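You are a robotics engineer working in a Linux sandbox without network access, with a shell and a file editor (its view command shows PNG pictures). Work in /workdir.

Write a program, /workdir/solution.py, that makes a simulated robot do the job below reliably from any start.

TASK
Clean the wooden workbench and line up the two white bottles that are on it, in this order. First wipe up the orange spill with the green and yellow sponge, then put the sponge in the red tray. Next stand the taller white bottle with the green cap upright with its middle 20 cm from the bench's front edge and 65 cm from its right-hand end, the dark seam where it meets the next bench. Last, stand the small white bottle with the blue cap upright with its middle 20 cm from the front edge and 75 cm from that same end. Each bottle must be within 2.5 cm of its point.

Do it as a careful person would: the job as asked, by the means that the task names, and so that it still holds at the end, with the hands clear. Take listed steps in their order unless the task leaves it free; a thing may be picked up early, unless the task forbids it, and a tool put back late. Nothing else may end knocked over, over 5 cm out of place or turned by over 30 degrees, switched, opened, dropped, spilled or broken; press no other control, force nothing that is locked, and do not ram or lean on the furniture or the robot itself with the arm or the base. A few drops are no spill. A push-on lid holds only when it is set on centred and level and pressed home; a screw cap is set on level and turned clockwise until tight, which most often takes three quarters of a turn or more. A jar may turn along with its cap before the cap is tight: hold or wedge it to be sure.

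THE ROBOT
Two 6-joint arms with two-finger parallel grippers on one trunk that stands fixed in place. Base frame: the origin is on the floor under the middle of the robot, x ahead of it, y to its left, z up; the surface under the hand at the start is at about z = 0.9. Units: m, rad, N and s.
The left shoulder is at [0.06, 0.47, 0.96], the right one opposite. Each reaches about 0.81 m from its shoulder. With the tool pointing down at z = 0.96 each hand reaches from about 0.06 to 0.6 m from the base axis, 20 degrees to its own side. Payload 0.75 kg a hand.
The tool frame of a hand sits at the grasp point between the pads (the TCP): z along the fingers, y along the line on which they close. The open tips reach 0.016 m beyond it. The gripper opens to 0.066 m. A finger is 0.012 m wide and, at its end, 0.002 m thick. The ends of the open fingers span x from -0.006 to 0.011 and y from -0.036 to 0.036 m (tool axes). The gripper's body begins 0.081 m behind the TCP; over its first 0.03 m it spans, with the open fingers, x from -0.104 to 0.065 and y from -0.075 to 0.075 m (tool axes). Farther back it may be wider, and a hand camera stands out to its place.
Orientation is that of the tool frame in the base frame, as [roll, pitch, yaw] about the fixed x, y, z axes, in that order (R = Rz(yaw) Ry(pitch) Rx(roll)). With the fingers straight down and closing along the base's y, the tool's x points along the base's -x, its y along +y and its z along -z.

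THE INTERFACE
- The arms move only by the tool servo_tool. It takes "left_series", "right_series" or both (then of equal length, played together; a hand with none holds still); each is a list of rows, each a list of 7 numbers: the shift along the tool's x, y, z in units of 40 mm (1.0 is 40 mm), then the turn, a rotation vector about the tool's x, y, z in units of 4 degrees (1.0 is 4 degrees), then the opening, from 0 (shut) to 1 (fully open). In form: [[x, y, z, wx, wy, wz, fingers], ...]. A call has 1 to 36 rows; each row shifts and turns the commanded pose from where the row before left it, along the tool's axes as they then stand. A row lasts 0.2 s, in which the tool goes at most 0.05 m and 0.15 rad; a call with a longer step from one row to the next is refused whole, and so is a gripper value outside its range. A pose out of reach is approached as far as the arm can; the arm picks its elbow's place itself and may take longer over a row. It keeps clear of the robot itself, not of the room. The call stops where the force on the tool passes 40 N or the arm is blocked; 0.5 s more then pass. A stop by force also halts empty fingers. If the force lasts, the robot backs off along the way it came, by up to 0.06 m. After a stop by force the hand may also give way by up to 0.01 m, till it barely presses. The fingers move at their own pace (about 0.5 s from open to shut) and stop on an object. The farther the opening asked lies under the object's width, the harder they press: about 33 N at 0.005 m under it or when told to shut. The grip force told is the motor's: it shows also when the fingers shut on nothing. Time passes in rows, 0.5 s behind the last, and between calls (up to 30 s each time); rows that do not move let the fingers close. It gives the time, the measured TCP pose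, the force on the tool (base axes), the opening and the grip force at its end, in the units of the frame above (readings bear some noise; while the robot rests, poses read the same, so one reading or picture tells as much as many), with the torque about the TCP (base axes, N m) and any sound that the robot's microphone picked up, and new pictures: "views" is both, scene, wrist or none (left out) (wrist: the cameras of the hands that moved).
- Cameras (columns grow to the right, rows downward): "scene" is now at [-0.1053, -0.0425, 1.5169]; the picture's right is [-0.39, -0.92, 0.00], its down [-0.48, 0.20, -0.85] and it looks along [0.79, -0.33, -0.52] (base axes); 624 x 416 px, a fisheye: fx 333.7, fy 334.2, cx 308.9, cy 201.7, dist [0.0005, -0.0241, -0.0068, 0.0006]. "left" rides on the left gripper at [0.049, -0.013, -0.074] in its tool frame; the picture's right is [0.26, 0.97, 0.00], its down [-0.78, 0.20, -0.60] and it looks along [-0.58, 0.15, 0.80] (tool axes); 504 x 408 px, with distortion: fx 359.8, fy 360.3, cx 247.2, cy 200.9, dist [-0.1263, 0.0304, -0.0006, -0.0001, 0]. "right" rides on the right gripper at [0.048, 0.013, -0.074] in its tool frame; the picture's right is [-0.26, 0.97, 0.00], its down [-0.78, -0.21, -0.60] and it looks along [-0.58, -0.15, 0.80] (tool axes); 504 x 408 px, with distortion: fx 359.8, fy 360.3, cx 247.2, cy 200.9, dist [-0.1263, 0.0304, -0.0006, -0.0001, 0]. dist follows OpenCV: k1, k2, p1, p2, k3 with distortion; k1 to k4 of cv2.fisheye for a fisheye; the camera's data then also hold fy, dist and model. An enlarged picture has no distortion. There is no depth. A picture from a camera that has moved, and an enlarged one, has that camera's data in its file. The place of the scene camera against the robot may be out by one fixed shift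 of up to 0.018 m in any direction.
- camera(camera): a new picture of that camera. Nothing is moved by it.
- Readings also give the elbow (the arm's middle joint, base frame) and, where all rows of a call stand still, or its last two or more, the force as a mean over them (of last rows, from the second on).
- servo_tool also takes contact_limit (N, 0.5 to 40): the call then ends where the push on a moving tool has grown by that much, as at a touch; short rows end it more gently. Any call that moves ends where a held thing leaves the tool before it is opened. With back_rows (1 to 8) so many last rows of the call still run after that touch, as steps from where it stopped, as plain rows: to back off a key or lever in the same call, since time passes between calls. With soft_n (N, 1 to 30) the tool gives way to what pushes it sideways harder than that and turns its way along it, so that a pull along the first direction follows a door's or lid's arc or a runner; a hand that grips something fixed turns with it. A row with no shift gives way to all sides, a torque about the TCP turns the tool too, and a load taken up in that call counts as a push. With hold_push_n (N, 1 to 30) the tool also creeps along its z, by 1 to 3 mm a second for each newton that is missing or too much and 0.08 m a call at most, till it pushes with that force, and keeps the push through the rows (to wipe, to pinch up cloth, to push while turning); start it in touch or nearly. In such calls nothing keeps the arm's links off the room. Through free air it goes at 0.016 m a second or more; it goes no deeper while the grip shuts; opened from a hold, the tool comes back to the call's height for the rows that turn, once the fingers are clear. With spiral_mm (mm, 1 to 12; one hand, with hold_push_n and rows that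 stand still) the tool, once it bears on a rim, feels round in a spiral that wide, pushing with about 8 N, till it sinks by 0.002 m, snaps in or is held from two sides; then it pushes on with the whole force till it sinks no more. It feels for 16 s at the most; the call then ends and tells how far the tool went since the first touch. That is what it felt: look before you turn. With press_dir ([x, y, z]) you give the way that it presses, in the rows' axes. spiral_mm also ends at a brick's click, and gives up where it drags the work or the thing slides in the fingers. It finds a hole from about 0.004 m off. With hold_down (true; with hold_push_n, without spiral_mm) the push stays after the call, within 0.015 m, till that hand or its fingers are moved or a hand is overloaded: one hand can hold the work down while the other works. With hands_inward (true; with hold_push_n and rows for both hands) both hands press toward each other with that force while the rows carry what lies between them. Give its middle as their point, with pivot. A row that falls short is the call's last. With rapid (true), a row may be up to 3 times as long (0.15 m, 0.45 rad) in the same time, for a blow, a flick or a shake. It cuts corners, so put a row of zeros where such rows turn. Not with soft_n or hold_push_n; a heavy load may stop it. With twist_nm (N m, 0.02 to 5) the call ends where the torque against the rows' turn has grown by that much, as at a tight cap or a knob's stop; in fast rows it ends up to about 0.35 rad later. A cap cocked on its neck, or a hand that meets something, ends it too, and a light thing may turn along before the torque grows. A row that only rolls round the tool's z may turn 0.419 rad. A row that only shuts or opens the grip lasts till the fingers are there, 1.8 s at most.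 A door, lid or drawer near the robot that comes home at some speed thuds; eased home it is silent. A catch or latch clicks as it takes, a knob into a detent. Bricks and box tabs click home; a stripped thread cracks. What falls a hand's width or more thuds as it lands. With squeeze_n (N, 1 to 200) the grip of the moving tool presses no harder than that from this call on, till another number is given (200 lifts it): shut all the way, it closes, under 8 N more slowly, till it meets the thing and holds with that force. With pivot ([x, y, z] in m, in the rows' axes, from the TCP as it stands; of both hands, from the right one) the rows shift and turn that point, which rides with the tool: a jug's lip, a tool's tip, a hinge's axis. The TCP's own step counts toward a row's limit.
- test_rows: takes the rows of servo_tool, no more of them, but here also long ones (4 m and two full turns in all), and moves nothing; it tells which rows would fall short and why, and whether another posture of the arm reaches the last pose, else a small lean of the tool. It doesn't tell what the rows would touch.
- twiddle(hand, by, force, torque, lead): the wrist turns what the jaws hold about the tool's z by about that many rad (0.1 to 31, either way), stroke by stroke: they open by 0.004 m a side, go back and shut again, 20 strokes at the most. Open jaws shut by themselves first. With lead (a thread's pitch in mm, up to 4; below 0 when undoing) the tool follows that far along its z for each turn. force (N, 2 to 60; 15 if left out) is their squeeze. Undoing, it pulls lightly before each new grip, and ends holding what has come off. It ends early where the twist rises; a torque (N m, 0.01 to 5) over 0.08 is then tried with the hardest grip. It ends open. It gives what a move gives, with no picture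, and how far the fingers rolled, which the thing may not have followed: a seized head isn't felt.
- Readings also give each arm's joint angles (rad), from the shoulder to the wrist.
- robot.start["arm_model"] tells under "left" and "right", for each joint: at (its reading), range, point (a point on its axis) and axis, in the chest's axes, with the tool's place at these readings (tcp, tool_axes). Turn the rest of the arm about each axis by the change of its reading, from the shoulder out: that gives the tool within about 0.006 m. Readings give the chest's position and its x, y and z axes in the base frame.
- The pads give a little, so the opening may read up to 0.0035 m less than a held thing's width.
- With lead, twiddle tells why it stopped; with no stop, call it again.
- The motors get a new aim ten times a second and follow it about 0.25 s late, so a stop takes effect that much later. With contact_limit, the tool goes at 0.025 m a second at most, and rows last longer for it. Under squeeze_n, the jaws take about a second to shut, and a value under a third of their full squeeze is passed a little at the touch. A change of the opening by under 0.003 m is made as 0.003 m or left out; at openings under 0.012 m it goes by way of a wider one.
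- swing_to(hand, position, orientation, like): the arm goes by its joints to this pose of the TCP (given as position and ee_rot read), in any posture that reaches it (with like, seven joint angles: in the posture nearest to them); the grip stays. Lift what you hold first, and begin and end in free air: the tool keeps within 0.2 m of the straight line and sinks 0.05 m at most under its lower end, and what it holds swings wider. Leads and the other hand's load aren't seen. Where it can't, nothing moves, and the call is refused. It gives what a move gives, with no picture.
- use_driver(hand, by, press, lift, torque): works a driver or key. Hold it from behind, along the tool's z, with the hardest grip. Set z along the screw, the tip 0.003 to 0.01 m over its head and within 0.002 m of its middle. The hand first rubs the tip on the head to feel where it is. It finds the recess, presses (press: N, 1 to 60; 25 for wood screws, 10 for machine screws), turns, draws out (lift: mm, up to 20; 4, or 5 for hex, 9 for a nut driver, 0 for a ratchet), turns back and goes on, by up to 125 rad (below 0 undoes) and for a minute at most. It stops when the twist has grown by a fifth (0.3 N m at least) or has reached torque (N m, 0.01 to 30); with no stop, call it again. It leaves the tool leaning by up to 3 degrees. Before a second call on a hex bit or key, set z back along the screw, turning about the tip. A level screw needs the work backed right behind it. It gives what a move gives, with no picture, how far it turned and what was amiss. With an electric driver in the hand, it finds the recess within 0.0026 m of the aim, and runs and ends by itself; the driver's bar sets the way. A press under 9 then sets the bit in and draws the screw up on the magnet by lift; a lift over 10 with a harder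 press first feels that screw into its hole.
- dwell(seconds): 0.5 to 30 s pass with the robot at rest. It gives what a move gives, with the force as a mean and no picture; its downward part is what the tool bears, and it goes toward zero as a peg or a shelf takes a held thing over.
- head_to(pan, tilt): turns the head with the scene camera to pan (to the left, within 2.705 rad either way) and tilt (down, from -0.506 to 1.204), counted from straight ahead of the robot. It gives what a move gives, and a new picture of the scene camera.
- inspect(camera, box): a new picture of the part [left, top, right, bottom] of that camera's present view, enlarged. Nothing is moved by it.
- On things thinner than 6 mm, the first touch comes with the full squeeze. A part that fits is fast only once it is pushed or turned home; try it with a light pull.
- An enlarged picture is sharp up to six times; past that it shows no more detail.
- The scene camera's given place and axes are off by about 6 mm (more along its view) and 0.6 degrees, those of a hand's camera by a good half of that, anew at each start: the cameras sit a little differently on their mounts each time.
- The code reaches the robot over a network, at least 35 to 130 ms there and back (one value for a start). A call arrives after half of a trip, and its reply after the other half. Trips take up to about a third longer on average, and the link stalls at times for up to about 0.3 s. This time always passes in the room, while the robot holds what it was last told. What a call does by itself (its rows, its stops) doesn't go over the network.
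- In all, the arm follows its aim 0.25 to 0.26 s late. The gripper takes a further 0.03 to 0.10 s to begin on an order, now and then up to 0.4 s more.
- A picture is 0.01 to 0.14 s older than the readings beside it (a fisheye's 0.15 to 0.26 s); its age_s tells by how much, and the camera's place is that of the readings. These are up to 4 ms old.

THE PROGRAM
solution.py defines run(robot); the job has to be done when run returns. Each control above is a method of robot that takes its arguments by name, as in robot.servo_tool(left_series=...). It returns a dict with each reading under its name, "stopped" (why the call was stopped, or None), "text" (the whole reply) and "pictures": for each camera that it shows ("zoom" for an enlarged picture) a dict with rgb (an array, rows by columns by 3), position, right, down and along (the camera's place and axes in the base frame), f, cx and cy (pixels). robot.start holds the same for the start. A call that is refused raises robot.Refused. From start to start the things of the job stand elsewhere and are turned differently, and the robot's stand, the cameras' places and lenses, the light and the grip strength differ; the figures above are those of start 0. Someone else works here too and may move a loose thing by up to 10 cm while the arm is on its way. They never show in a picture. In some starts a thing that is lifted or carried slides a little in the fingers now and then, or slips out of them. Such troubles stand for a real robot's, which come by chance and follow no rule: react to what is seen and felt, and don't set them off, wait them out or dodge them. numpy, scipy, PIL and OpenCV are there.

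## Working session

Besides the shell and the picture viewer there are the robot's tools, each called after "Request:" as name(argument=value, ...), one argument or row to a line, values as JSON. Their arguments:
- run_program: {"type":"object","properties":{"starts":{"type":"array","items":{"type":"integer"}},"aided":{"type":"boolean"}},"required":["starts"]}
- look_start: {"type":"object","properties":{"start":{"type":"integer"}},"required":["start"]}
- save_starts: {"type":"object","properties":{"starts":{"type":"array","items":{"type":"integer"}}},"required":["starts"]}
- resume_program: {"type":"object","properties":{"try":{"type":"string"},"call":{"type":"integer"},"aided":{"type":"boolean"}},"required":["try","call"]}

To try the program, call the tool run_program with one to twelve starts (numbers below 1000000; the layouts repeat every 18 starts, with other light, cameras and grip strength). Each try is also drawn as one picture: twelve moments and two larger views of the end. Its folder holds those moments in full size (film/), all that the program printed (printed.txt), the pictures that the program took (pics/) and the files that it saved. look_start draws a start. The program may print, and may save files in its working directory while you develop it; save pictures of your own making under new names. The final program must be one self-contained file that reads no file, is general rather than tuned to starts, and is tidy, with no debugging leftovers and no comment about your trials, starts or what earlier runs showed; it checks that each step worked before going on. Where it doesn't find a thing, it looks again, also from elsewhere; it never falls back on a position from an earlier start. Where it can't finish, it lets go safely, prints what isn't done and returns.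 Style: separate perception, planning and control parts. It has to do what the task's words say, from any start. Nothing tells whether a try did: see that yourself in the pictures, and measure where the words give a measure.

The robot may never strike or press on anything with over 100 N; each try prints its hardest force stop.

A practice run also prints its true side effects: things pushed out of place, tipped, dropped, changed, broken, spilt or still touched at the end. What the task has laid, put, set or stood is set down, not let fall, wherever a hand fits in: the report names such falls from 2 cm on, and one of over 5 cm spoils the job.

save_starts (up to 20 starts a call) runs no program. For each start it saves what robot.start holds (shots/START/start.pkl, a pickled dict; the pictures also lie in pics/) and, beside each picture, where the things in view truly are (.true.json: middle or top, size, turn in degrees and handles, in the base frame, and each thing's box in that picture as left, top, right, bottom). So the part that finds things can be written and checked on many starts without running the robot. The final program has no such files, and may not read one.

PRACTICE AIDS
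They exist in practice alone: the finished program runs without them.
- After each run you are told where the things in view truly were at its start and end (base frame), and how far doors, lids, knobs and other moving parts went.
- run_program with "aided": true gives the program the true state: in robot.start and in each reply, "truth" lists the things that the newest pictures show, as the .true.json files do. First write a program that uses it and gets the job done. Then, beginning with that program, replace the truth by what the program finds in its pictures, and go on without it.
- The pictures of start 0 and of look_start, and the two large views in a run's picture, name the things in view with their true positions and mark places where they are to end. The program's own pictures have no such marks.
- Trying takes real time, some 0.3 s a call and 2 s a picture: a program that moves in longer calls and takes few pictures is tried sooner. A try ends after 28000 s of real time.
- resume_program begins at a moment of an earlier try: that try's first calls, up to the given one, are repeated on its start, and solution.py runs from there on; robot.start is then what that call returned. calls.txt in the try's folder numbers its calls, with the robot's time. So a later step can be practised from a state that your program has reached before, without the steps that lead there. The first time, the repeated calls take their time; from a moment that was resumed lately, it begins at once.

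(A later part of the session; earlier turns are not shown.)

```bash
cd /workdir; wc -l src/*.py; cat src/a_geometry.py; cat dev/build.sh dev/logwrap.py dev/sub.py
```

```text
  212 src/a_geometry.py
  516 src/b_perception.py
  376 src/c_planning.py
  192 src/d_control.py
  384 src/e_job.py
 1680 total
"""Wipe up the spill, put the sponge in the red tray and line up the two white bottles.

The file has five parts: geometry, perception, planning, control and the job itself.
Lengths are in metres, angles in radians, and poses in the robot's base frame.
"""
from dataclasses import dataclass, replace
from functools import cached_property, partial
from itertools import chain, product

import cv2
import numpy as np
from scipy import ndimage
from scipy.optimize import least_squares
from scipy.spatial import cKDTree
from scipy.spatial.transform import Rotation

BENCH_Z = 0.9
UP = np.array([0.0, 0.0, 1.0])


class Setback(Exception):
    """A step did not work out; it may be tried again after a new look."""


# ======================================================================================
# Geometry: poses and the shapes of the things
# ======================================================================================

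def unit(vectors):
    return vectors / np.maximum(np.linalg.norm(vectors, axis=-1, keepdims=True), 1e-9)


def turn(rotation_vector):
    return Rotation.from_rotvec(rotation_vector).as_matrix()


def heading_of(vector):
    return np.arctan2(vector[1], vector[0])


def level_direction(heading):
    return np.array([np.cos(heading), np.sin(heading), 0.0])


def wrapped(angle):
    return (angle + np.pi) % (2 * np.pi) - np.pi


@dataclass(frozen=True, eq=False)
class Pose:
    position: np.ndarray
    axes: np.ndarray

    @staticmethod
    def level(position, heading=0.0):
        return Pose(np.asarray(position, float), turn(heading * UP))

    @staticmethod
    def motion(rotation_vector, shift, pivot):
        """The motion that turns about the pivot and then shifts."""
        axes = turn(rotation_vector)
        return Pose(pivot - axes @ pivot + shift, axes)

    def __matmul__(self, other):
        return Pose(self.apply(other.position), self.axes @ other.axes)

    def apply(self, points):
        return np.asarray(points, float) @ self.axes.T + self.position

    def inverse(self):
        return Pose(-self.axes.T @ self.position, self.axes.T)

    def shifted(self, shift):
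        return Pose(self.position + shift, self.axes)

    def rotation_to(self, other):
        return Rotation.from_matrix(other.axes @ self.axes.T).as_rotvec()

    def distance_to(self, other):
        return np.linalg.norm(other.position - self.position)

    def is_near(self, other, distance, angle):
        return self.distance_to(other) < distance and np.linalg.norm(self.rotation_to(other)) < angle

    def steps_through(self, waypoints, length, angle):
        """Poses on the way from this one through the waypoints, none further apart than given."""
        poses = []
        for start, end in zip([self] + waypoints, waypoints):
            shift, rotation = end.position - start.position, start.rotation_to(end)
            count = int(np.ceil(max(np.linalg.norm(shift) / length, np.linalg.norm(rotation) / angle, 1) - 1e-6))
            poses += [Pose(start.position + shift * t, turn(rotation * t) @ start.axes)
                      for t in np.arange(1, count + 1) / count]
        return poses

    @property
    def lean(self):
        """The angle between the pose's z axis and the vertical."""
        return np.arccos(np.clip(self.axes[2, 2], -1, 1))


IDENTITY = Pose.level((0, 0, 0))


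def lathe(profile, count=32):
    """Rings of points about the z axis, one for each (radius, height)."""
    angles = np.linspace(0, 2 * np.pi, count, endpoint=False)
    return np.array([(r * np.cos(a), r * np.sin(a), z) for r, z in profile for a in angles])


def slab(length, width, corner, heights):
    """Rounded rectangles of points, one at each height."""
    points = []
    for quarter, (sx, sy) in enumerate(((1, 1), (-1, 1), (-1, -1), (1, -1))):
        for a in (quarter + np.linspace(0, 1, 5)) * np.pi / 2:
            x = sx * (length / 2 - corner) + corner * np.cos(a)
            y = sy * (width / 2 - corner) + corner * np.sin(a)
            points += [(x, y, z) for z in heights]
    return np.array(points)


def box_skin(low, high, spacing, walls_only=False):
    """Points all over the faces of a box."""
    ticks = [np.linspace(a, b, int(np.ceil((b - a) / spacing)) + 1) for a, b in zip(low, high)]
    points = np.stack(np.meshgrid(*ticks), -1).reshape(-1, 3)
    outermost = np.isclose(points, low) | np.isclose(points, high)
    return points[outermost[:, :2 if walls_only else 3].any(axis=1)]


@dataclass(frozen=True, eq=False)
class Bottle:
    """A white bottle with a coloured cap. Its frame is at the foot, with z toward the cap."""
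    name: str
    colour: str
    body: tuple
    cap: tuple
    grip_height: float

    @property
    def radius(self):
        return max(r for r, _ in self.body)

    @property
    def height(self):
        return self.cap[-1][1]

    def radius_at(self, height):
        radii, heights = np.transpose(self.body + self.cap)
        return np.interp(height, heights, radii)

    @cached_property
    def skin(self):
        heights = np.linspace(0, self.height, int(self.height / 0.007))
        return lathe(zip(self.radius_at(heights), heights), 16)

    def parts(self, colours):
        """The convex parts, each with the mask of the colours that it can have."""
        own = colours.mask(self.colour)
        return [(lathe(self.cap), own), (lathe(self.body), own | colours.mask("white"))]


class Sponge:
    """The frame is at the middle, with x along the length and z toward the green face."""
    name = "sponge"
    size = np.array([0.095, 0.065, 0.032])
    skin = box_skin(-size / 2, size / 2, 0.008)
    green_layer = np.vstack([slab(0.095, 0.065, 0.008, (0.009, 0.015)), slab(0.093, 0.063, 0.007, (0.016,))])
    foam, whole = slab(0.095, 0.065, 0.008, (-0.015, 0.009)), slab(0.095, 0.065, 0.008, (-0.015, 0.015))

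    def parts(self, colours):
        green = colours.mask("green")
        return [(self.green_layer, green), (self.whole, green | colours.mask("yellow"))]

    @staticmethod
    def is_on_edge(pose):
        return abs(pose.axes[2, 1]) > abs(pose.axes[2, 2])

    def extent(self, pose):
        """Its length, breadth and height as it lies."""
        return self.size[[0, 2, 1]] if self.is_on_edge(pose) else self.size

    def laid(self, pose, point, heading):
        """Its pose when it lies on a point, with this heading and the same face down as now."""
        upward = pose.axes[2, 1:]
        roll = np.round(np.arctan2(*upward) / (np.pi / 2)) * np.pi / 2
        return Pose(point + self.extent(pose)[2] / 2 * UP, turn(heading * UP) @ turn((roll, 0, 0)))


class Tray:
    """The frame is under the middle, with x along the length."""
    name = "red tray"
    inside, height, floor = np.array([0.154, 0.124]), 0.045, 0.004
    skin = np.vstack([box_skin((-0.082, -0.067, 0), (0.082, 0.067, 0.045), 0.006, walls_only=True),
                      box_skin((-0.077, -0.062, 0), (0.077, 0.062, 0.045), 0.006, walls_only=True)])
    whole = np.vstack([slab(0.165, 0.135, 0.008, (0.041, 0.045)), slab(0.158, 0.128, 0.008, (0.0,))])

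    def walls_facing(self, point):
        """The walls whose outer sides face the point."""
        return [self.skin[sign * self.skin[:, axis] > self.inside[axis] / 2 - 0.001]
                for axis, sign in product((0, 1), (-1, 1)) if sign * point[axis] > self.inside[axis] / 2]

    def parts(self, colours):
        return [(self.whole, colours.mask("red"))]


SPONGE, TRAY = Sponge(), Tray()
TALL_BOTTLE = Bottle("tall bottle", "green",
                     ((0.022, 0), (0.024, 0.003), (0.024, 0.087), (0.022, 0.092), (0.009, 0.104)),
                     ((0.011, 0.106), (0.003, 0.13)), grip_height=0.07)
SMALL_BOTTLE = Bottle("small bottle", "blue",
                      ((0.0145, 0), (0.016, 0.002), (0.016, 0.059), (0.0145, 0.063), (0.009, 0.071)),
                      ((0.011, 0.073), (0.003, 0.09)), grip_height=0.045)
BOTTLES = (TALL_BOTTLE, SMALL_BOTTLE)
#!/bin/bash
cd /workdir; cat src/*.py $@ > solution.py; python3 -m py_compile solution.py


# ---- development log ----
import time as _time, pickle as _pickle
_run = run
_log = open('log.txt', 'w')
_NAMES = {'tall bottle': 'tyre sealant bottle', 'small bottle': 'thread lock bottle', 'sponge': 'sponge', 'red tray': 'red tray'}
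def _say(*a):
    _print(*a, file=_log); _log.flush()
def _mm(v): return np.round(np.asarray(v) * 1000, 1).tolist()
def _deg(v): return np.round(np.degrees(v), 1).tolist()
class _Proxy:
    def __init__(s, r): s.r = r; s.start = r.start; s.Refused = r.Refused; s.n = 0; s.truth = {}
    def __getattr__(s, name):
        def call(**k):
            import sys
            out = getattr(s.r, name)(**k); s.n += 1
            f = sys._getframe(1); chain = []
            while f and len(chain) < 9:
                if not f.f_code.co_name.startswith(('_', '<')): chain.append(f.f_code.co_name)
                if f.f_code.co_name in ('do', 'run'): break
                f = f.f_back
            line = f"{s.n} {name[:3]} {'<'.join([c for c in chain if c != 'follow'][:2])}"
            old = dict(s.truth)
            for t in out.get('truth', []): s.truth[t['name']] = t
            if name == 'servo_tool':
                side = 'left' if 'left_series' in k else 'right'
                line += f" {side[0]}{len(k[side + '_series'])} t{out['time_s']:.0f} p{np.round(out[side + '_position'], 3).tolist()} F{out[side + '_force']} g{out[side + '_finger_gap']:.3f}/{out[side + '_grip_force']}"
                if out['stopped']: line += ' STOP ' + str(out['stopped'])
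                if 'sound' in out: line += ' SOUND ' + str(out['sound'])
            for n, tn in _NAMES.items():
                t = s.truth.get(tn)
                if t and tn in old and (t['centre'] != old[tn]['centre'] or t.get('tilt') != old[tn].get('tilt') or t.get('top_z') != old[tn].get('top_z')):
                    line += f" | {n[:5]} {t['centre']} {t.get('tilt', t.get('top_z'))}"
            _say(line)
            return out
        return call
_sight = Arm.sight
def _sight_logged(self, thing, expected, search=True):
    seen = _sight(self, thing, expected, search)
    if seen is None: _say('    sight', thing.name, 'NONE')
    else:
        a = self.pose.axes
        _say('    sight', thing.name, 'tool-axes shift', _mm((seen.position - expected.position) @ a), 'turn', _deg(expected.rotation_to(seen) @ a), 'in-tool', _mm(self.pose.inverse().apply(seen.position)), 'corr', _mm(self.correction.position), _deg(IDENTITY.rotation_to(self.correction)))
    return seen
Arm.sight = _sight_logged
_sights = []
_sfh = sight_from_hand
def sight_from_hand(view, thing, expected, hand, gap, search=True):
    t = lambda p: (p.position, p.axes)
    _sights.append(dict(n=_proxy[0].n, pic=dict(rgb=view.rgb, position=view.camera.position, right=view.camera.axes[:, 0], down=view.camera.axes[:, 1], along=view.camera.axes[:, 2], f=view.focal[0], fy=view.focal[1], cx=view.centre[0], cy=view.centre[1], model=view.lens, dist=view.distortion), thing=thing.name, expected=t(expected), hand=t(hand), gap=gap, search=search, truth=_proxy[0].truth.get(_NAMES[thing.name])))
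    return _sfh(view, thing, expected, hand, gap, search)
_proxy = []
_print = print
def print(*a, **k):
    _print(*a, **k)
    if 'file' not in k: _say('##', *a)
_survey = Lookout.survey
def _survey_logged(self):
    _survey(self)
    c = self.scene.corner
    _say('    survey', {k.name[:5]: (np.round(p.position[:2], 3).tolist(), int(np.degrees(p.lean))) for k, p in self.scene.places.items()}, 'corner', np.round(c.position[:2], 4).tolist())
Lookout.survey = _survey_logged
MOST_ROUNDS = min(MOST_ROUNDS, 14)
def run(robot):
    _proxy.append(_Proxy(robot))
    try: _run(_proxy[0])
    finally:
        _log.close(); _pickle.dump(_sights, open('sights.pkl', 'wb'))
A,B,C,D,E=['/workdir/src/'+n for n in ('a_geometry.py','b_perception.py','c_planning.py','d_control.py','e_job.py')]
def sub(p,a,b):
    s=open(p).read(); assert s.count(a)==1,(p,a,s.count(a)); open(p,'w').write(s.replace(a,b))
def between(p,a,b,new):
    s=open(p).read(); assert s.count(a)==1,(p,a,s.count(a)); i=s.index(a); j=s.index(b,i+1); open(p,'w').write(s[:i]+new+s[j:])
```

```bash
cd /workdir; cat src/b_perception.py
```

```text
# ======================================================================================
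# Perception: pictures, colours and fitting shapes to them
# ======================================================================================

WOOD_RGB = np.array([0.70, 0.565, 0.36])
WOOD_HUE = 36.2


class Colours:
    """The colour classes of a picture, white-balanced on the bench's wood."""

    def __init__(self, rgb):
        image = cv2.GaussianBlur(rgb.astype(np.float32) / 255, (0, 0), 0.8)
        hue, saturation, value = cv2.split(cv2.cvtColor(image, cv2.COLOR_RGB2HSV))
        wood = (abs(hue - WOOD_HUE) < 9) & (abs(saturation - 0.48) < 0.17) & (value > 0.35)
        if wood.mean() > 0.02:
            image *= (WOOD_RGB / np.median(image[wood], axis=0)).astype(np.float32)
        self.hue, self.saturation, self.value = cv2.split(cv2.cvtColor(image, cv2.COLOR_RGB2HSV))

    def mask(self, name):
        hue, saturation, value = self.hue, self.saturation, self.value
        if name == "dark":
            return value < 0.25
        if name == "arm":
            return (value < 0.25) | (value < 0.38) & (saturation < 0.25)
        if name == "white":
            return (saturation < 0.33) & (value > 0.36)
        middle, spread, least_saturation, least_value = {
            "green": (128, 50, 0.25, 0.10), "blue": (220, 28, 0.35, 0.15), "red": (0, 20, 0.55, 0.12),
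            "yellow": (57, 14.5, 0.45, 0.3), "wood": (35, 7.5, 0.3, 0.28)}[name]
        return ((abs((hue - middle + 180) % 360 - 180) < spread)
                & (saturation > least_saturation) & (value > least_value))


class View:
    """A picture with its lens and the pose of its camera (x right, y down, z along)."""

    def __init__(self, picture, camera=None):
        self.rgb = np.ascontiguousarray(picture["rgb"])
        axes = np.transpose([picture["right"], picture["down"], picture["along"]])
        self.camera = camera or Pose(np.array(picture["position"], float),
                                     Rotation.from_matrix(axes).as_matrix())
        self.focal = np.array([picture["f"], picture.get("fy", picture["f"])], float)
        self.centre = np.array([picture["cx"], picture["cy"]], float)
        self.size = np.array(self.rgb.shape[1::-1])
        self.lens, self.distortion = picture.get("model"), picture.get("dist")

    @cached_property
    def colours(self):
        return Colours(self.rgb)

    def _distorted(self, r):
        k = self.distortion
        if self.lens == "fisheye":
            a = np.arctan(r)
            return a * (1 + k[0] * a**2 + k[1] * a**4 + k[2] * a**6 + k[3] * a**8)
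        if self.lens == "radial":
            return r * (1 + k[0] * r**2 + k[1] * r**4 + k[4] * r**6)
        return r

    def _flat(self, points):
        local = (np.asarray(points, float) - self.camera.position) @ self.camera.axes
        return local[..., :2] / np.maximum(local[..., 2:], 0.005)

    def project(self, points):
        flat = self._flat(points)
        radius = np.linalg.norm(flat, axis=-1, keepdims=True)
        return unit(flat) * self._distorted(radius) * self.focal + self.centre

    def rays(self, pixels):
        bent = (np.asarray(pixels, float) - self.centre) / self.focal
        radius = np.linalg.norm(bent, axis=-1, keepdims=True)
        table = np.tan(np.linspace(0, 1.25, 2000))
        flat = unit(bent) * np.interp(radius, self._distorted(table), table)
        return unit(np.concatenate([flat, np.ones_like(radius)], -1) @ self.camera.axes.T)

    def on_level(self, pixels, z):
        return meet_level(self.camera.position, self.rays(pixels), z)

    def sample(self, image, points):
        """The image's values where the points show; NaN outside the picture."""
        return sample_pixels(image, self.project(points))

    def outline(self, solid, spacing=0.0015):
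        """Points along the outline of a convex solid, and their outward normals in the picture."""
        corners = solid[cv2.convexHull(self._flat(solid).astype(np.float32), returnPoints=False)[:, 0]]
        edges = np.roll(corners, -1, axis=0) - corners
        lengths = np.maximum(np.linalg.norm(edges, axis=1), 1e-9)
        ends = np.cumsum(lengths)
        along = np.arange(spacing / 2, ends[-1], spacing)
        index = np.searchsorted(ends, along)
        points = corners[index] + edges[index] * (1 - (ends[index] - along) / lengths[index])[:, None]
        tangents = unit(self.project(points + 1e-4 * unit(edges[index])) - self.project(points))
        return points, np.stack([tangents[:, 1], -tangents[:, 0]], axis=1)

    def silhouette(self, solid):
        mask = np.zeros(self.rgb.shape[:2], np.uint8)
        pixels = np.clip(self.project(self.outline(solid, 0.003)[0]), -2000, 3000)
        cv2.fillPoly(mask, [np.round(pixels * 8).astype(np.int32)], 1, shift=3)
        return mask > 0


def meet_level(origin, rays, z):
    return origin + rays * (z - origin[2]) / rays[..., 2:]


def sample_pixels(image, pixels):
    if image.ndim == 3:
        return np.stack([sample_pixels(image[..., c], pixels) for c in range(image.shape[2])], -1)
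    return ndimage.map_coordinates(image.astype(np.float32), [pixels[..., 1], pixels[..., 0]],
                                   order=1, cval=np.nan)


def morph(mask, operation, size):
    kernel = cv2.getStructuringElement(cv2.MORPH_ELLIPSE, (size, size))
    return cv2.morphologyEx(mask.astype(np.uint8), operation, kernel) > 0


def blobs(mask, least_area):
    count, labels, stats, _ = cv2.connectedComponentsWithStats(mask.astype(np.uint8))
    return [labels == i for i in range(1, count) if stats[i, cv2.CC_STAT_AREA] >= least_area]


def pixels_of(mask):
    return np.argwhere(mask)[:, ::-1].astype(float)


def match_edges(view, solid, image, reach):
    """Pairs points of a solid's outline with the nearest places where a mask ends or colours change.

    Returns the points, their normals, the matched pixels, and how many points were in sight.
    """
    points, normals = view.outline(solid)
    pixels = view.project(points)
    offsets = np.arange(-reach - 6, reach + 7)
    profiles = sample_pixels(image, pixels[:, None] + offsets[:, None] * normals[:, None])
    edge = ndimage.correlate1d(profiles, np.array([1, 1, 1, 0, -1, -1, -1]) / 3, axis=1)
    if image.ndim == 3:
        edge = np.sqrt(np.linalg.norm(edge, axis=2) / 60)
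    in_sight = np.isfinite(edge[:, reach + 6])
    edge = np.nan_to_num(edge).clip(0)
    peak = (edge * (1 - 0.4 * abs(offsets) / reach) * (abs(offsets) <= reach)).argmax(axis=1)
    rows = np.flatnonzero(in_sight & (edge[np.arange(len(peak)), peak] > 0.6))
    window = peak[rows, None] + np.arange(-3, 4)
    weights = edge[rows[:, None], window] ** 2
    offset = (weights * offsets[window]).sum(axis=1) / weights.sum(axis=1)
    return points[rows], normals[rows], pixels[rows] + offset[:, None] * normals[rows], in_sight.sum()


def fit_pose(view, parts, pose, pivot, turn_spread, shift_spread, reaches=(12, 6, 3, 3), hidden=None):
    """Moves a thing till the outline of each part lies on the edges of that part's image.

    The spreads say how far it may be expected to turn about the pivot and to shift, by axis.
    Returns the pose and the share of the visible outline that has an edge under it.
    """
    spread = np.concatenate([np.broadcast_to(turn_spread, 3), np.broadcast_to(shift_spread, 3)])
    images = [cv2.GaussianBlur(image.astype(np.float32), (0, 0), 0.6) for _, image in parts]
    for image in images if hidden is not None else ():
        image[hidden] = np.nan
    state, support = np.zeros(6), 0.0

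    def moved(x):
        return Pose.motion(x[:3] * spread[:3], x[3:] * spread[3:], pivot) @ pose

    for reach in reaches:
        now = moved(state)
        found = [match_edges(view, now.apply(solid), image, reach) for (solid, _), image in zip(parts, images)]
        points, normals, targets = (np.vstack([f[i] for f in found]) for i in range(3))
        if len(points) < 15:
            return now, 0.0
        points = now.inverse().apply(points)
        softness, weight = max(1.0, reach / 3), np.sqrt(min(1.0, 40 / len(points)))

        def misfit(x):
            return ((view.project(moved(x).apply(points)) - targets) * normals).sum(axis=1)

        def residuals(x):
            error = misfit(x) / softness
            return np.concatenate([weight * softness * np.sign(error) * np.sqrt(np.log1p(error**2)), x])

        state = least_squares(residuals, state, method="lm", max_nfev=150).x
        support = (abs(misfit(state)) < 2.5).sum() / sum(f[3] for f in found)
    return moved(state), support


# ---- Straight edges: the robot's deck and the bench -------------------------------------

DECK_Z, DECK_BACK, DECK_FRONT, DECK_SIDE = 0.8828, -0.2325, 0.1549, 0.5583


def colour_step(strip):
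    return np.linalg.norm(ndimage.gaussian_filter1d(strip, 1.5, axis=1, order=1), axis=2)


def rising_step(strip):
    return ndimage.gaussian_filter1d(strip, 3, axis=1, order=1).clip(0)


def dark_line(strip):
    smooth = ndimage.gaussian_filter1d(strip, 1.5, axis=1)
    return (np.minimum(np.roll(smooth, 9, axis=1), np.roll(smooth, -9, axis=1)) - smooth).clip(0)


def trace_line(view, image, start, end, across, reach, respond, most_slant=0.05):
    """Points on the strongest straight feature within reach of a level line, a millimetre at a time.

    Returns None if no feature runs along a good part of the line.
    """
    start, end, across = np.array([start, end, across], float)
    length, step, slack = np.linalg.norm(end - start), 0.001, 4
    along, offsets = np.linspace(0, 1, int(length / 0.004)), np.arange(-reach, reach, step)
    points = start + along[:, None, None] * (end - start) + offsets[:, None] * across
    response = np.nan_to_num(respond(view.sample(image, points)))
    capped = np.minimum(response, np.percentile(response.max(axis=1), 50))

    def sheared(slant):
        return np.round(slant * length * (along - 0.5) / step).astype(int)

    def sums(slant):
        columns = np.arange(len(offsets)) + sheared(slant)[:, None]
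        return np.take_along_axis(capped, columns.clip(0, len(offsets) - 1), axis=1).sum(axis=0)

    slant = max(np.arange(-most_slant, most_slant, 0.002), key=lambda s: sums(s).max())
    found, strengths = [], []
    for row, column in enumerate(sums(slant).argmax() + sheared(slant)):
        if slack <= column < len(offsets) - slack:
            peak = column - slack + response[row, column - slack:column + slack + 1].argmax()
            if abs(peak - column) < slack:
                before, top, after = response[row, peak - 1:peak + 2]
                fraction = 0.5 * (before - after) / min(before - 2 * top + after, -1e-9)
                found.append(points[row, peak] + fraction * step * across)
                strengths.append(top)
    if len(found) < 0.25 * len(along):
        return None
    return np.array(found)[np.array(strengths) > 0.3 * np.percentile(strengths, 80)]


def calibrate_on_deck(view):
    """The head camera's true pose, from the outline of the robot's own deck; None if that fails."""
    given, spread = view.camera, np.array([0.012] * 3 + [0.014] * 3)
    back, front, side = DECK_BACK + 0.02, DECK_FRONT - 0.01, DECK_SIDE - 0.02
    edges = [((back, DECK_SIDE), (front, DECK_SIDE), 1), ((back, -DECK_SIDE), (front, -DECK_SIDE), 1),
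             ((DECK_BACK, -side), (DECK_BACK, side), 0), ((DECK_FRONT, -side), (DECK_FRONT, side), 0)]
    state = np.zeros(6)

    def camera(x):
        return Pose.motion(x[:3] * spread[:3], x[3:] * spread[3:], given.position) @ given

    def misfits(x, sightings):
        pose = camera(x)
        return [meet_level(pose.position, rays @ pose.axes.T, DECK_Z)[:, axis] - value
                for rays, axis, value in sightings]

    for count, reach in ((3, 0.06), (4, 0.012)):
        sightings = []
        for start, end, axis in edges[:count]:
            points = trace_line(view, view.rgb, (*start, DECK_Z), (*end, DECK_Z), np.eye(3)[axis],
                                reach, colour_step)
            if points is None:
                return None
            sightings.append((unit(points - view.camera.position) @ view.camera.axes, axis, start[axis]))
        state = least_squares(
            lambda x: np.concatenate([m * 1000 * np.sqrt(20 / len(m)) for m in misfits(x, sightings)] + [0.5 * x]),
            state, loss="soft_l1", f_scale=0.4).x
        view.camera = camera(state)
    worst = max(np.median(abs(m)) for m in misfits(state, sightings))
    return view.camera if worst < 0.0015 and abs(state).max() < 4 else None


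def line_through(points):
    """The middle and the direction of a level line through points, ignoring strays."""
    dx, dy, x, y = cv2.fitLine(points[:, :2].astype(np.float32) * 1000, cv2.DIST_HUBER, 1.0, 0.01, 1e-4).ravel()
    return np.array([x / 1000, y / 1000, BENCH_Z]), np.array([dx, dy, 0.0])


def find_bench_front(view):
    """A pose on the line where the bench's wood ends toward the robot: x inward, y to the left."""
    points = trace_line(view, view.colours.mask("wood"), (0.28, -0.5, BENCH_Z), (0.28, 0.4, BENCH_Z),
                        (1, 0, 0), 0.14, rising_step, most_slant=0.15)
    if points is None or len(points) < 100:
        return None
    middle, direction = line_through(points)
    return Pose.level(middle, heading_of(direction * np.sign(direction[1])) - np.pi / 2)


def find_bench_corner(view, front):
    """The top's front right corner (x inward, y to the left), where the seam bends down the front face."""
    inward, left = front.axes[:, 0], front.axes[:, 1]
    start = front.position + (-0.72 - front.position[1]) * left + 0.04 * inward
    value = view.colours.value
    points = trace_line(view, value, start, start + 0.25 * inward, left, 0.27, dark_line, most_slant=0.03)
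    if points is None or len(points) < 40:
        return None
    seam = front.inverse().apply(points)[:, 1]
    seam = np.polyval(np.polyfit(front.inverse().apply(points)[:, 0], seam, 1), 0.02)
    insets, depths = np.arange(-0.02, 0.07, 0.001), np.arange(0.003, 0.022, 0.002)
    face = front.apply([[(inset, seam, -depth) for inset in insets] for depth in depths])
    darkness = np.nan_to_num(dark_line(view.sample(value, face))).mean(axis=0)
    if darkness.max() < 0.08:
        return None
    return front @ Pose.level((insets[darkness.argmax()], seam + 0.0035, 0))


# ---- The things on the bench ------------------------------------------------------------------

FLAT_TURNS, FLAT_SHIFTS = (1e-4, 1e-4, 0.3), (0.02, 0.02, 1e-5)


def within_work_area(points):
    return (points[..., 0] > 0.17) & (points[..., 0] < 0.72) & (abs(points[..., 1]) < 0.58)


def axes_along(direction):
    """Axes with z along the direction and y level."""
    if abs(direction[2]) > 0.999:
        return np.eye(3)
    sideways = unit(np.cross(UP, direction))
    return np.stack([np.cross(sideways, direction), sideways, direction], axis=1)


def silhouettes(view, places, margin):
    covered = np.zeros(view.rgb.shape[:2], bool)
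    for thing, pose in places.items():
        covered |= view.silhouette(pose.apply(thing.skin))
    return morph(covered, cv2.MORPH_DILATE, 2 * margin + 1)


def cover_of(view, thing, places):
    """Where other things may cover the thing."""
    covered = silhouettes(view, {other: pose for other, pose in places.items() if other not in (thing, TRAY)}, 2)
    if thing is SPONGE and TRAY in places:
        for wall in TRAY.walls_facing(places[TRAY].inverse().apply(view.camera.position)):
            covered |= view.silhouette(places[TRAY].apply(wall))
    return covered


def arm_mask(view, balls):
    """The black pixels near the balls (x, y, z, radius) that stand for the arms."""
    near = np.zeros(view.rgb.shape[:2], np.uint8)
    depths = (balls[:, :3] - view.camera.position) @ view.camera.axes[:, 2]
    for pixel, radius, depth in zip(view.project(balls[:, :3]), balls[:, 3], depths):
        if depth > 0.15:
            cv2.circle(near, (int(pixel[0]), int(pixel[1])), int((radius + 0.02) * view.focal[0] / depth), 1, -1)
    return morph(view.colours.mask("arm") & (near > 0), cv2.MORPH_DILATE, 7)


def refit(view, thing, pose, hidden, reaches=(12, 6, 3, 3)):
    """Slides and turns a thing on the bench till it matches the view."""
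    return fit_pose(view, thing.parts(view.colours), pose, pose.position, FLAT_TURNS, FLAT_SHIFTS, reaches, hidden)


def bottle_likeness(view, bottle, feet, directions, own, white):
    """How well bottles with these feet and axes would match the masks of their colours, from 0 to 1."""
    sideways = unit(np.cross(directions, feet - view.camera.position))
    either = np.maximum(own, white)

    def share(mask, heights, sides, margin=0.0):
        marks = np.array([(h, s * (bottle.radius_at(h) + margin)) for h in heights for s in sides])
        points = feet[:, None] + marks[:, :1] * directions[:, None] + marks[:, 1:] * sideways[:, None]
        seen = view.sample(mask, points)
        return (np.nansum(seen, axis=1) + 0.25) / (np.isfinite(seen).sum(axis=1) + 0.5)

    cap = np.linspace(bottle.cap[0][1] + 0.002, bottle.height - 0.004, 3)
    shoulder = bottle.body[2][1]
    trunk = np.linspace(0.004, shoulder, 6)
    return (share(own, cap, (-0.5, 0, 0.5)) * share(either, trunk, (-0.75, 0, 0.75))
            * share(white, (shoulder - 0.004, shoulder), (-0.75, 0.75))
            * (1 - 0.7 * share(own, cap, (-1, 1), 0.005)) * (1 - 0.7 * share(either, trunk, (-1, 1), 0.005)))


def find_bottle(view, bottle, hidden):
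    """The pose of a standing or lying bottle, or None."""
    own, white = (np.where(hidden, np.nan, view.colours.mask(name)) for name in (bottle.colour, "white"))
    pixels = pixels_of(own > 0)
    pixels = pixels[::len(pixels) // 3000 + 1]
    cap_height = (bottle.cap[0][1] + bottle.height) / 2
    best = (0.0, None)
    for direction in [UP] + [level_direction(a) for a in np.radians(np.arange(0, 360, 10))]:
        standing = direction is UP
        caps = view.on_level(pixels, BENCH_Z + (cap_height if standing else bottle.radius))
        feet = caps[within_work_area(caps)] - cap_height * direction
        feet = feet if standing else feet[view.sample(white, feet + bottle.body[2][1] * direction) > 0.5]
        if len(feet):
            likeness = bottle_likeness(view, bottle, feet, np.tile(direction, (len(feet), 1)), own, white)
            score = likeness.max() * (1.0 if standing else 0.85)
            if score > best[0]:
                best = (score, Pose(feet[likeness.argmax()], axes_along(direction)))
    score, pose = best
    return refit(view, bottle, pose, hidden, (5, 3, 3))[0] if score > 0.3 else None


def find_box(view, thing, rests, hidden):
    """The pose of the tray or the sponge, which lies on the bench in one of the given ways; or None."""
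    parts = thing.parts(view.colours)
    marked, whole = (morph(parts[index][1] & ~hidden, cv2.MORPH_OPEN, 3) for index in (0, -1))

    def match(pose, blob):
        """The share of the blob and the silhouette together in which the right colour shows."""
        mark, silhouette = (view.silhouette(pose.apply(parts[index][0])) & ~hidden for index in (0, -1))
        if thing is SPONGE and pose.inverse().apply(view.camera.position)[2] < 0:
            mark &= ~view.silhouette(pose.apply(SPONGE.foam))
        return (silhouette & whole & (mark == marked)).sum() / (silhouette | blob).sum()

    least_area = (0.03 * view.focal[0] / np.linalg.norm(view.camera.position - (0.4, 0, BENCH_Z))) ** 2
    best = (0.55, None)
    for blob, rest in product(blobs(morph(whole, cv2.MORPH_CLOSE, 7), least_area), rests):
        middle = view.on_level(pixels_of(blob).mean(axis=0), BENCH_Z + max(rest.position[2], 0.02))
        if within_work_area(middle) and (blob & marked).any():
            guesses = [Pose.level((*middle[:2], BENCH_Z), a) @ rest for a in np.radians(np.arange(0, 180, 15))]
            guesses.sort(key=lambda guess: -match(guess, blob))
            for guess in guesses[:3] if match(guesses[0], blob) > 0.25 else []:
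                pose = refit(view, thing, guess, hidden)[0]
                best = max(best, (match(pose, blob), pose), key=lambda scored: scored[0])
    return best[1]


def find_thing(view, thing, hidden):
    if thing is TRAY:
        return find_box(view, TRAY, [IDENTITY], hidden)
    if thing is SPONGE:
        rolled = [Pose(np.zeros(3), turn((quarter * np.pi / 2, 0, 0))) for quarter in range(4)]
        return find_box(view, SPONGE, [SPONGE.laid(pose, np.zeros(3), 0) for pose in rolled], hidden)
    return find_bottle(view, thing, hidden)


def bare_share(view, thing, pose):
    """The share of the thing's silhouette in which bare bench shows."""
    margin = 0.005 * view.focal[0] / np.linalg.norm(pose.position - view.camera.position)
    inside = morph(view.silhouette(pose.apply(thing.skin)), cv2.MORPH_ERODE, 2 * int(margin) + 1)
    return (view.colours.mask("wood") & inside).sum() / max(inside.sum(), 1)


def displacement(thing, before, after):
    """How far a thing's surface has moved between two poses, its symmetries aside."""
    return cKDTree(after.apply(thing.skin)).query(before.apply(thing.skin))[0].max()


def bench_grid(low, high, spacing):
    ticks = [np.arange(a, b, spacing) for a, b in zip(low, high)]
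    return np.stack(np.meshgrid(*ticks, [BENCH_Z], indexing="ij"), -1)[:, :, 0]


def find_orange(view, corner, least_area):
    """Points all over the patches that are both redder and more saturated than the wood."""
    colours, spacing = view.colours, 0.002
    bare = morph(colours.mask("wood"), cv2.MORPH_ERODE, 7)
    orange = (cv2.medianBlur(colours.hue, 5) < WOOD_HUE - 1.8) & (cv2.medianBlur(colours.saturation, 5) > 0.55)
    grid = bench_grid((corner.position[0] + 0.01, -0.58), (0.72, 0.58), spacing)
    patches = blobs(view.sample(orange & bare, grid) > 0.5, least_area / spacing**2)
    return [grid[patch] for patch in sorted(patches, key=np.sum, reverse=True)]


def find_clutter(view, corner, places):
    """Points over the places where other things cover the wood: the large ones, and all of them."""
    grid = bench_grid((corner.position[0] + 0.02, -0.58), (0.72, 0.58), 0.005)
    other = view.sample(~view.colours.mask("wood") & ~silhouettes(view, places, 6), grid) > 0.5
    return grid[morph(other, cv2.MORPH_OPEN, 8)] + 0.03 * UP, grid[morph(other, cv2.MORPH_OPEN, 3)]


# ---- The things, seen from a hand ------------------------------------------------------------

FULL_GAP = 0.066


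def finger_solid(side, gap, base=-0.02):
    """A finger from its tip back to z = base, in the tool frame."""
    share = (0.016 - base) / 0.036
    ends = [(0.016, -0.0012, 0.0085, 0.001),
            (base, -0.0012 - 0.0066 * share, 0.0085 + 0.0083 * share, 0.001 + 0.0125 * share)]
    return np.array([(x, side * (gap / 2 + y), z) for z, x0, x1, thickness in ends
                     for x in (x0, x1) for y in (0, thickness)])


def calibrate_on_fingers(view, gap):
    """The hand camera's true pose in the tool frame, from a view given in that frame; or None."""
    parts = [(finger_solid(side, gap), view.colours.mask("dark")) for side in (-1, 1)]
    seen, support = fit_pose(view, parts, IDENTITY, view.camera.position, 0.005, 0.004, (30, 15, 6, 3, 3))
    return seen.inverse() @ view.camera if support > 0.45 else None


def finger_mask(view, hand, gap):
    fingers = [view.silhouette(hand.apply(finger_solid(side, gap, base=-0.04))) for side in (-1, 1)]
    return morph(fingers[0] | fingers[1], cv2.MORPH_DILATE, 7)


def search_near(view, parts, pose, hidden, reach=0.03):
    """Shifts a thing by up to reach to where it best covers its colours."""
    marks = []
    for solid, mask in parts:
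        points, _ = view.outline(pose.apply(solid), 0.004)
        outward = unit(points - points.mean(axis=0))
        image = np.where(hidden, np.nan, mask)
        marks += [(image, points - 0.003 * outward, 1), (image, points + 0.004 * outward, -1)]
    ticks = np.arange(-reach, reach + 0.001, 0.003)
    shifts = np.array(list(product(ticks, ticks, (-0.012, 0, 0.012)))) @ view.camera.axes.T
    scores = -0.1 * np.linalg.norm(shifts, axis=1) / reach
    for image, points, sign in marks:
        seen = view.sample(image, points + shifts[:, None])
        scores += sign * (np.nansum(seen, axis=1) + 2) / (np.isfinite(seen).sum(axis=1) + 4) / len(parts)
    return pose.shifted(shifts[scores.argmax()])


def sight_from_hand(view, thing, expected, hand, gap, search=True):
    """Where a hand's camera sees a thing that should be near the expected pose, or None."""
    parts, hidden = thing.parts(view.colours), finger_mask(view, hand, gap)
    if thing is SPONGE and expected.axes[2, 2] < 0.5:
        parts = parts[1:]
    guess = search_near(view, parts, expected, hidden) if search else expected
    seen, support = fit_pose(view, parts[:1], guess, guess.position, 0.04, 0.008, (24, 16, 8, 4, 3), hidden)
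    if support > 0.3 and thing in BOTTLES:
        # Shaded white is hard to tell from wood by its colour, so the body is matched by contrast.
        parts = [parts[0], (parts[1][0], view.rgb)]
        seen, support = fit_pose(view, parts, seen, seen.position, 0.04, 0.004, (14, 8, 4, 3), hidden)
    return seen if support > 0.45 else None
```

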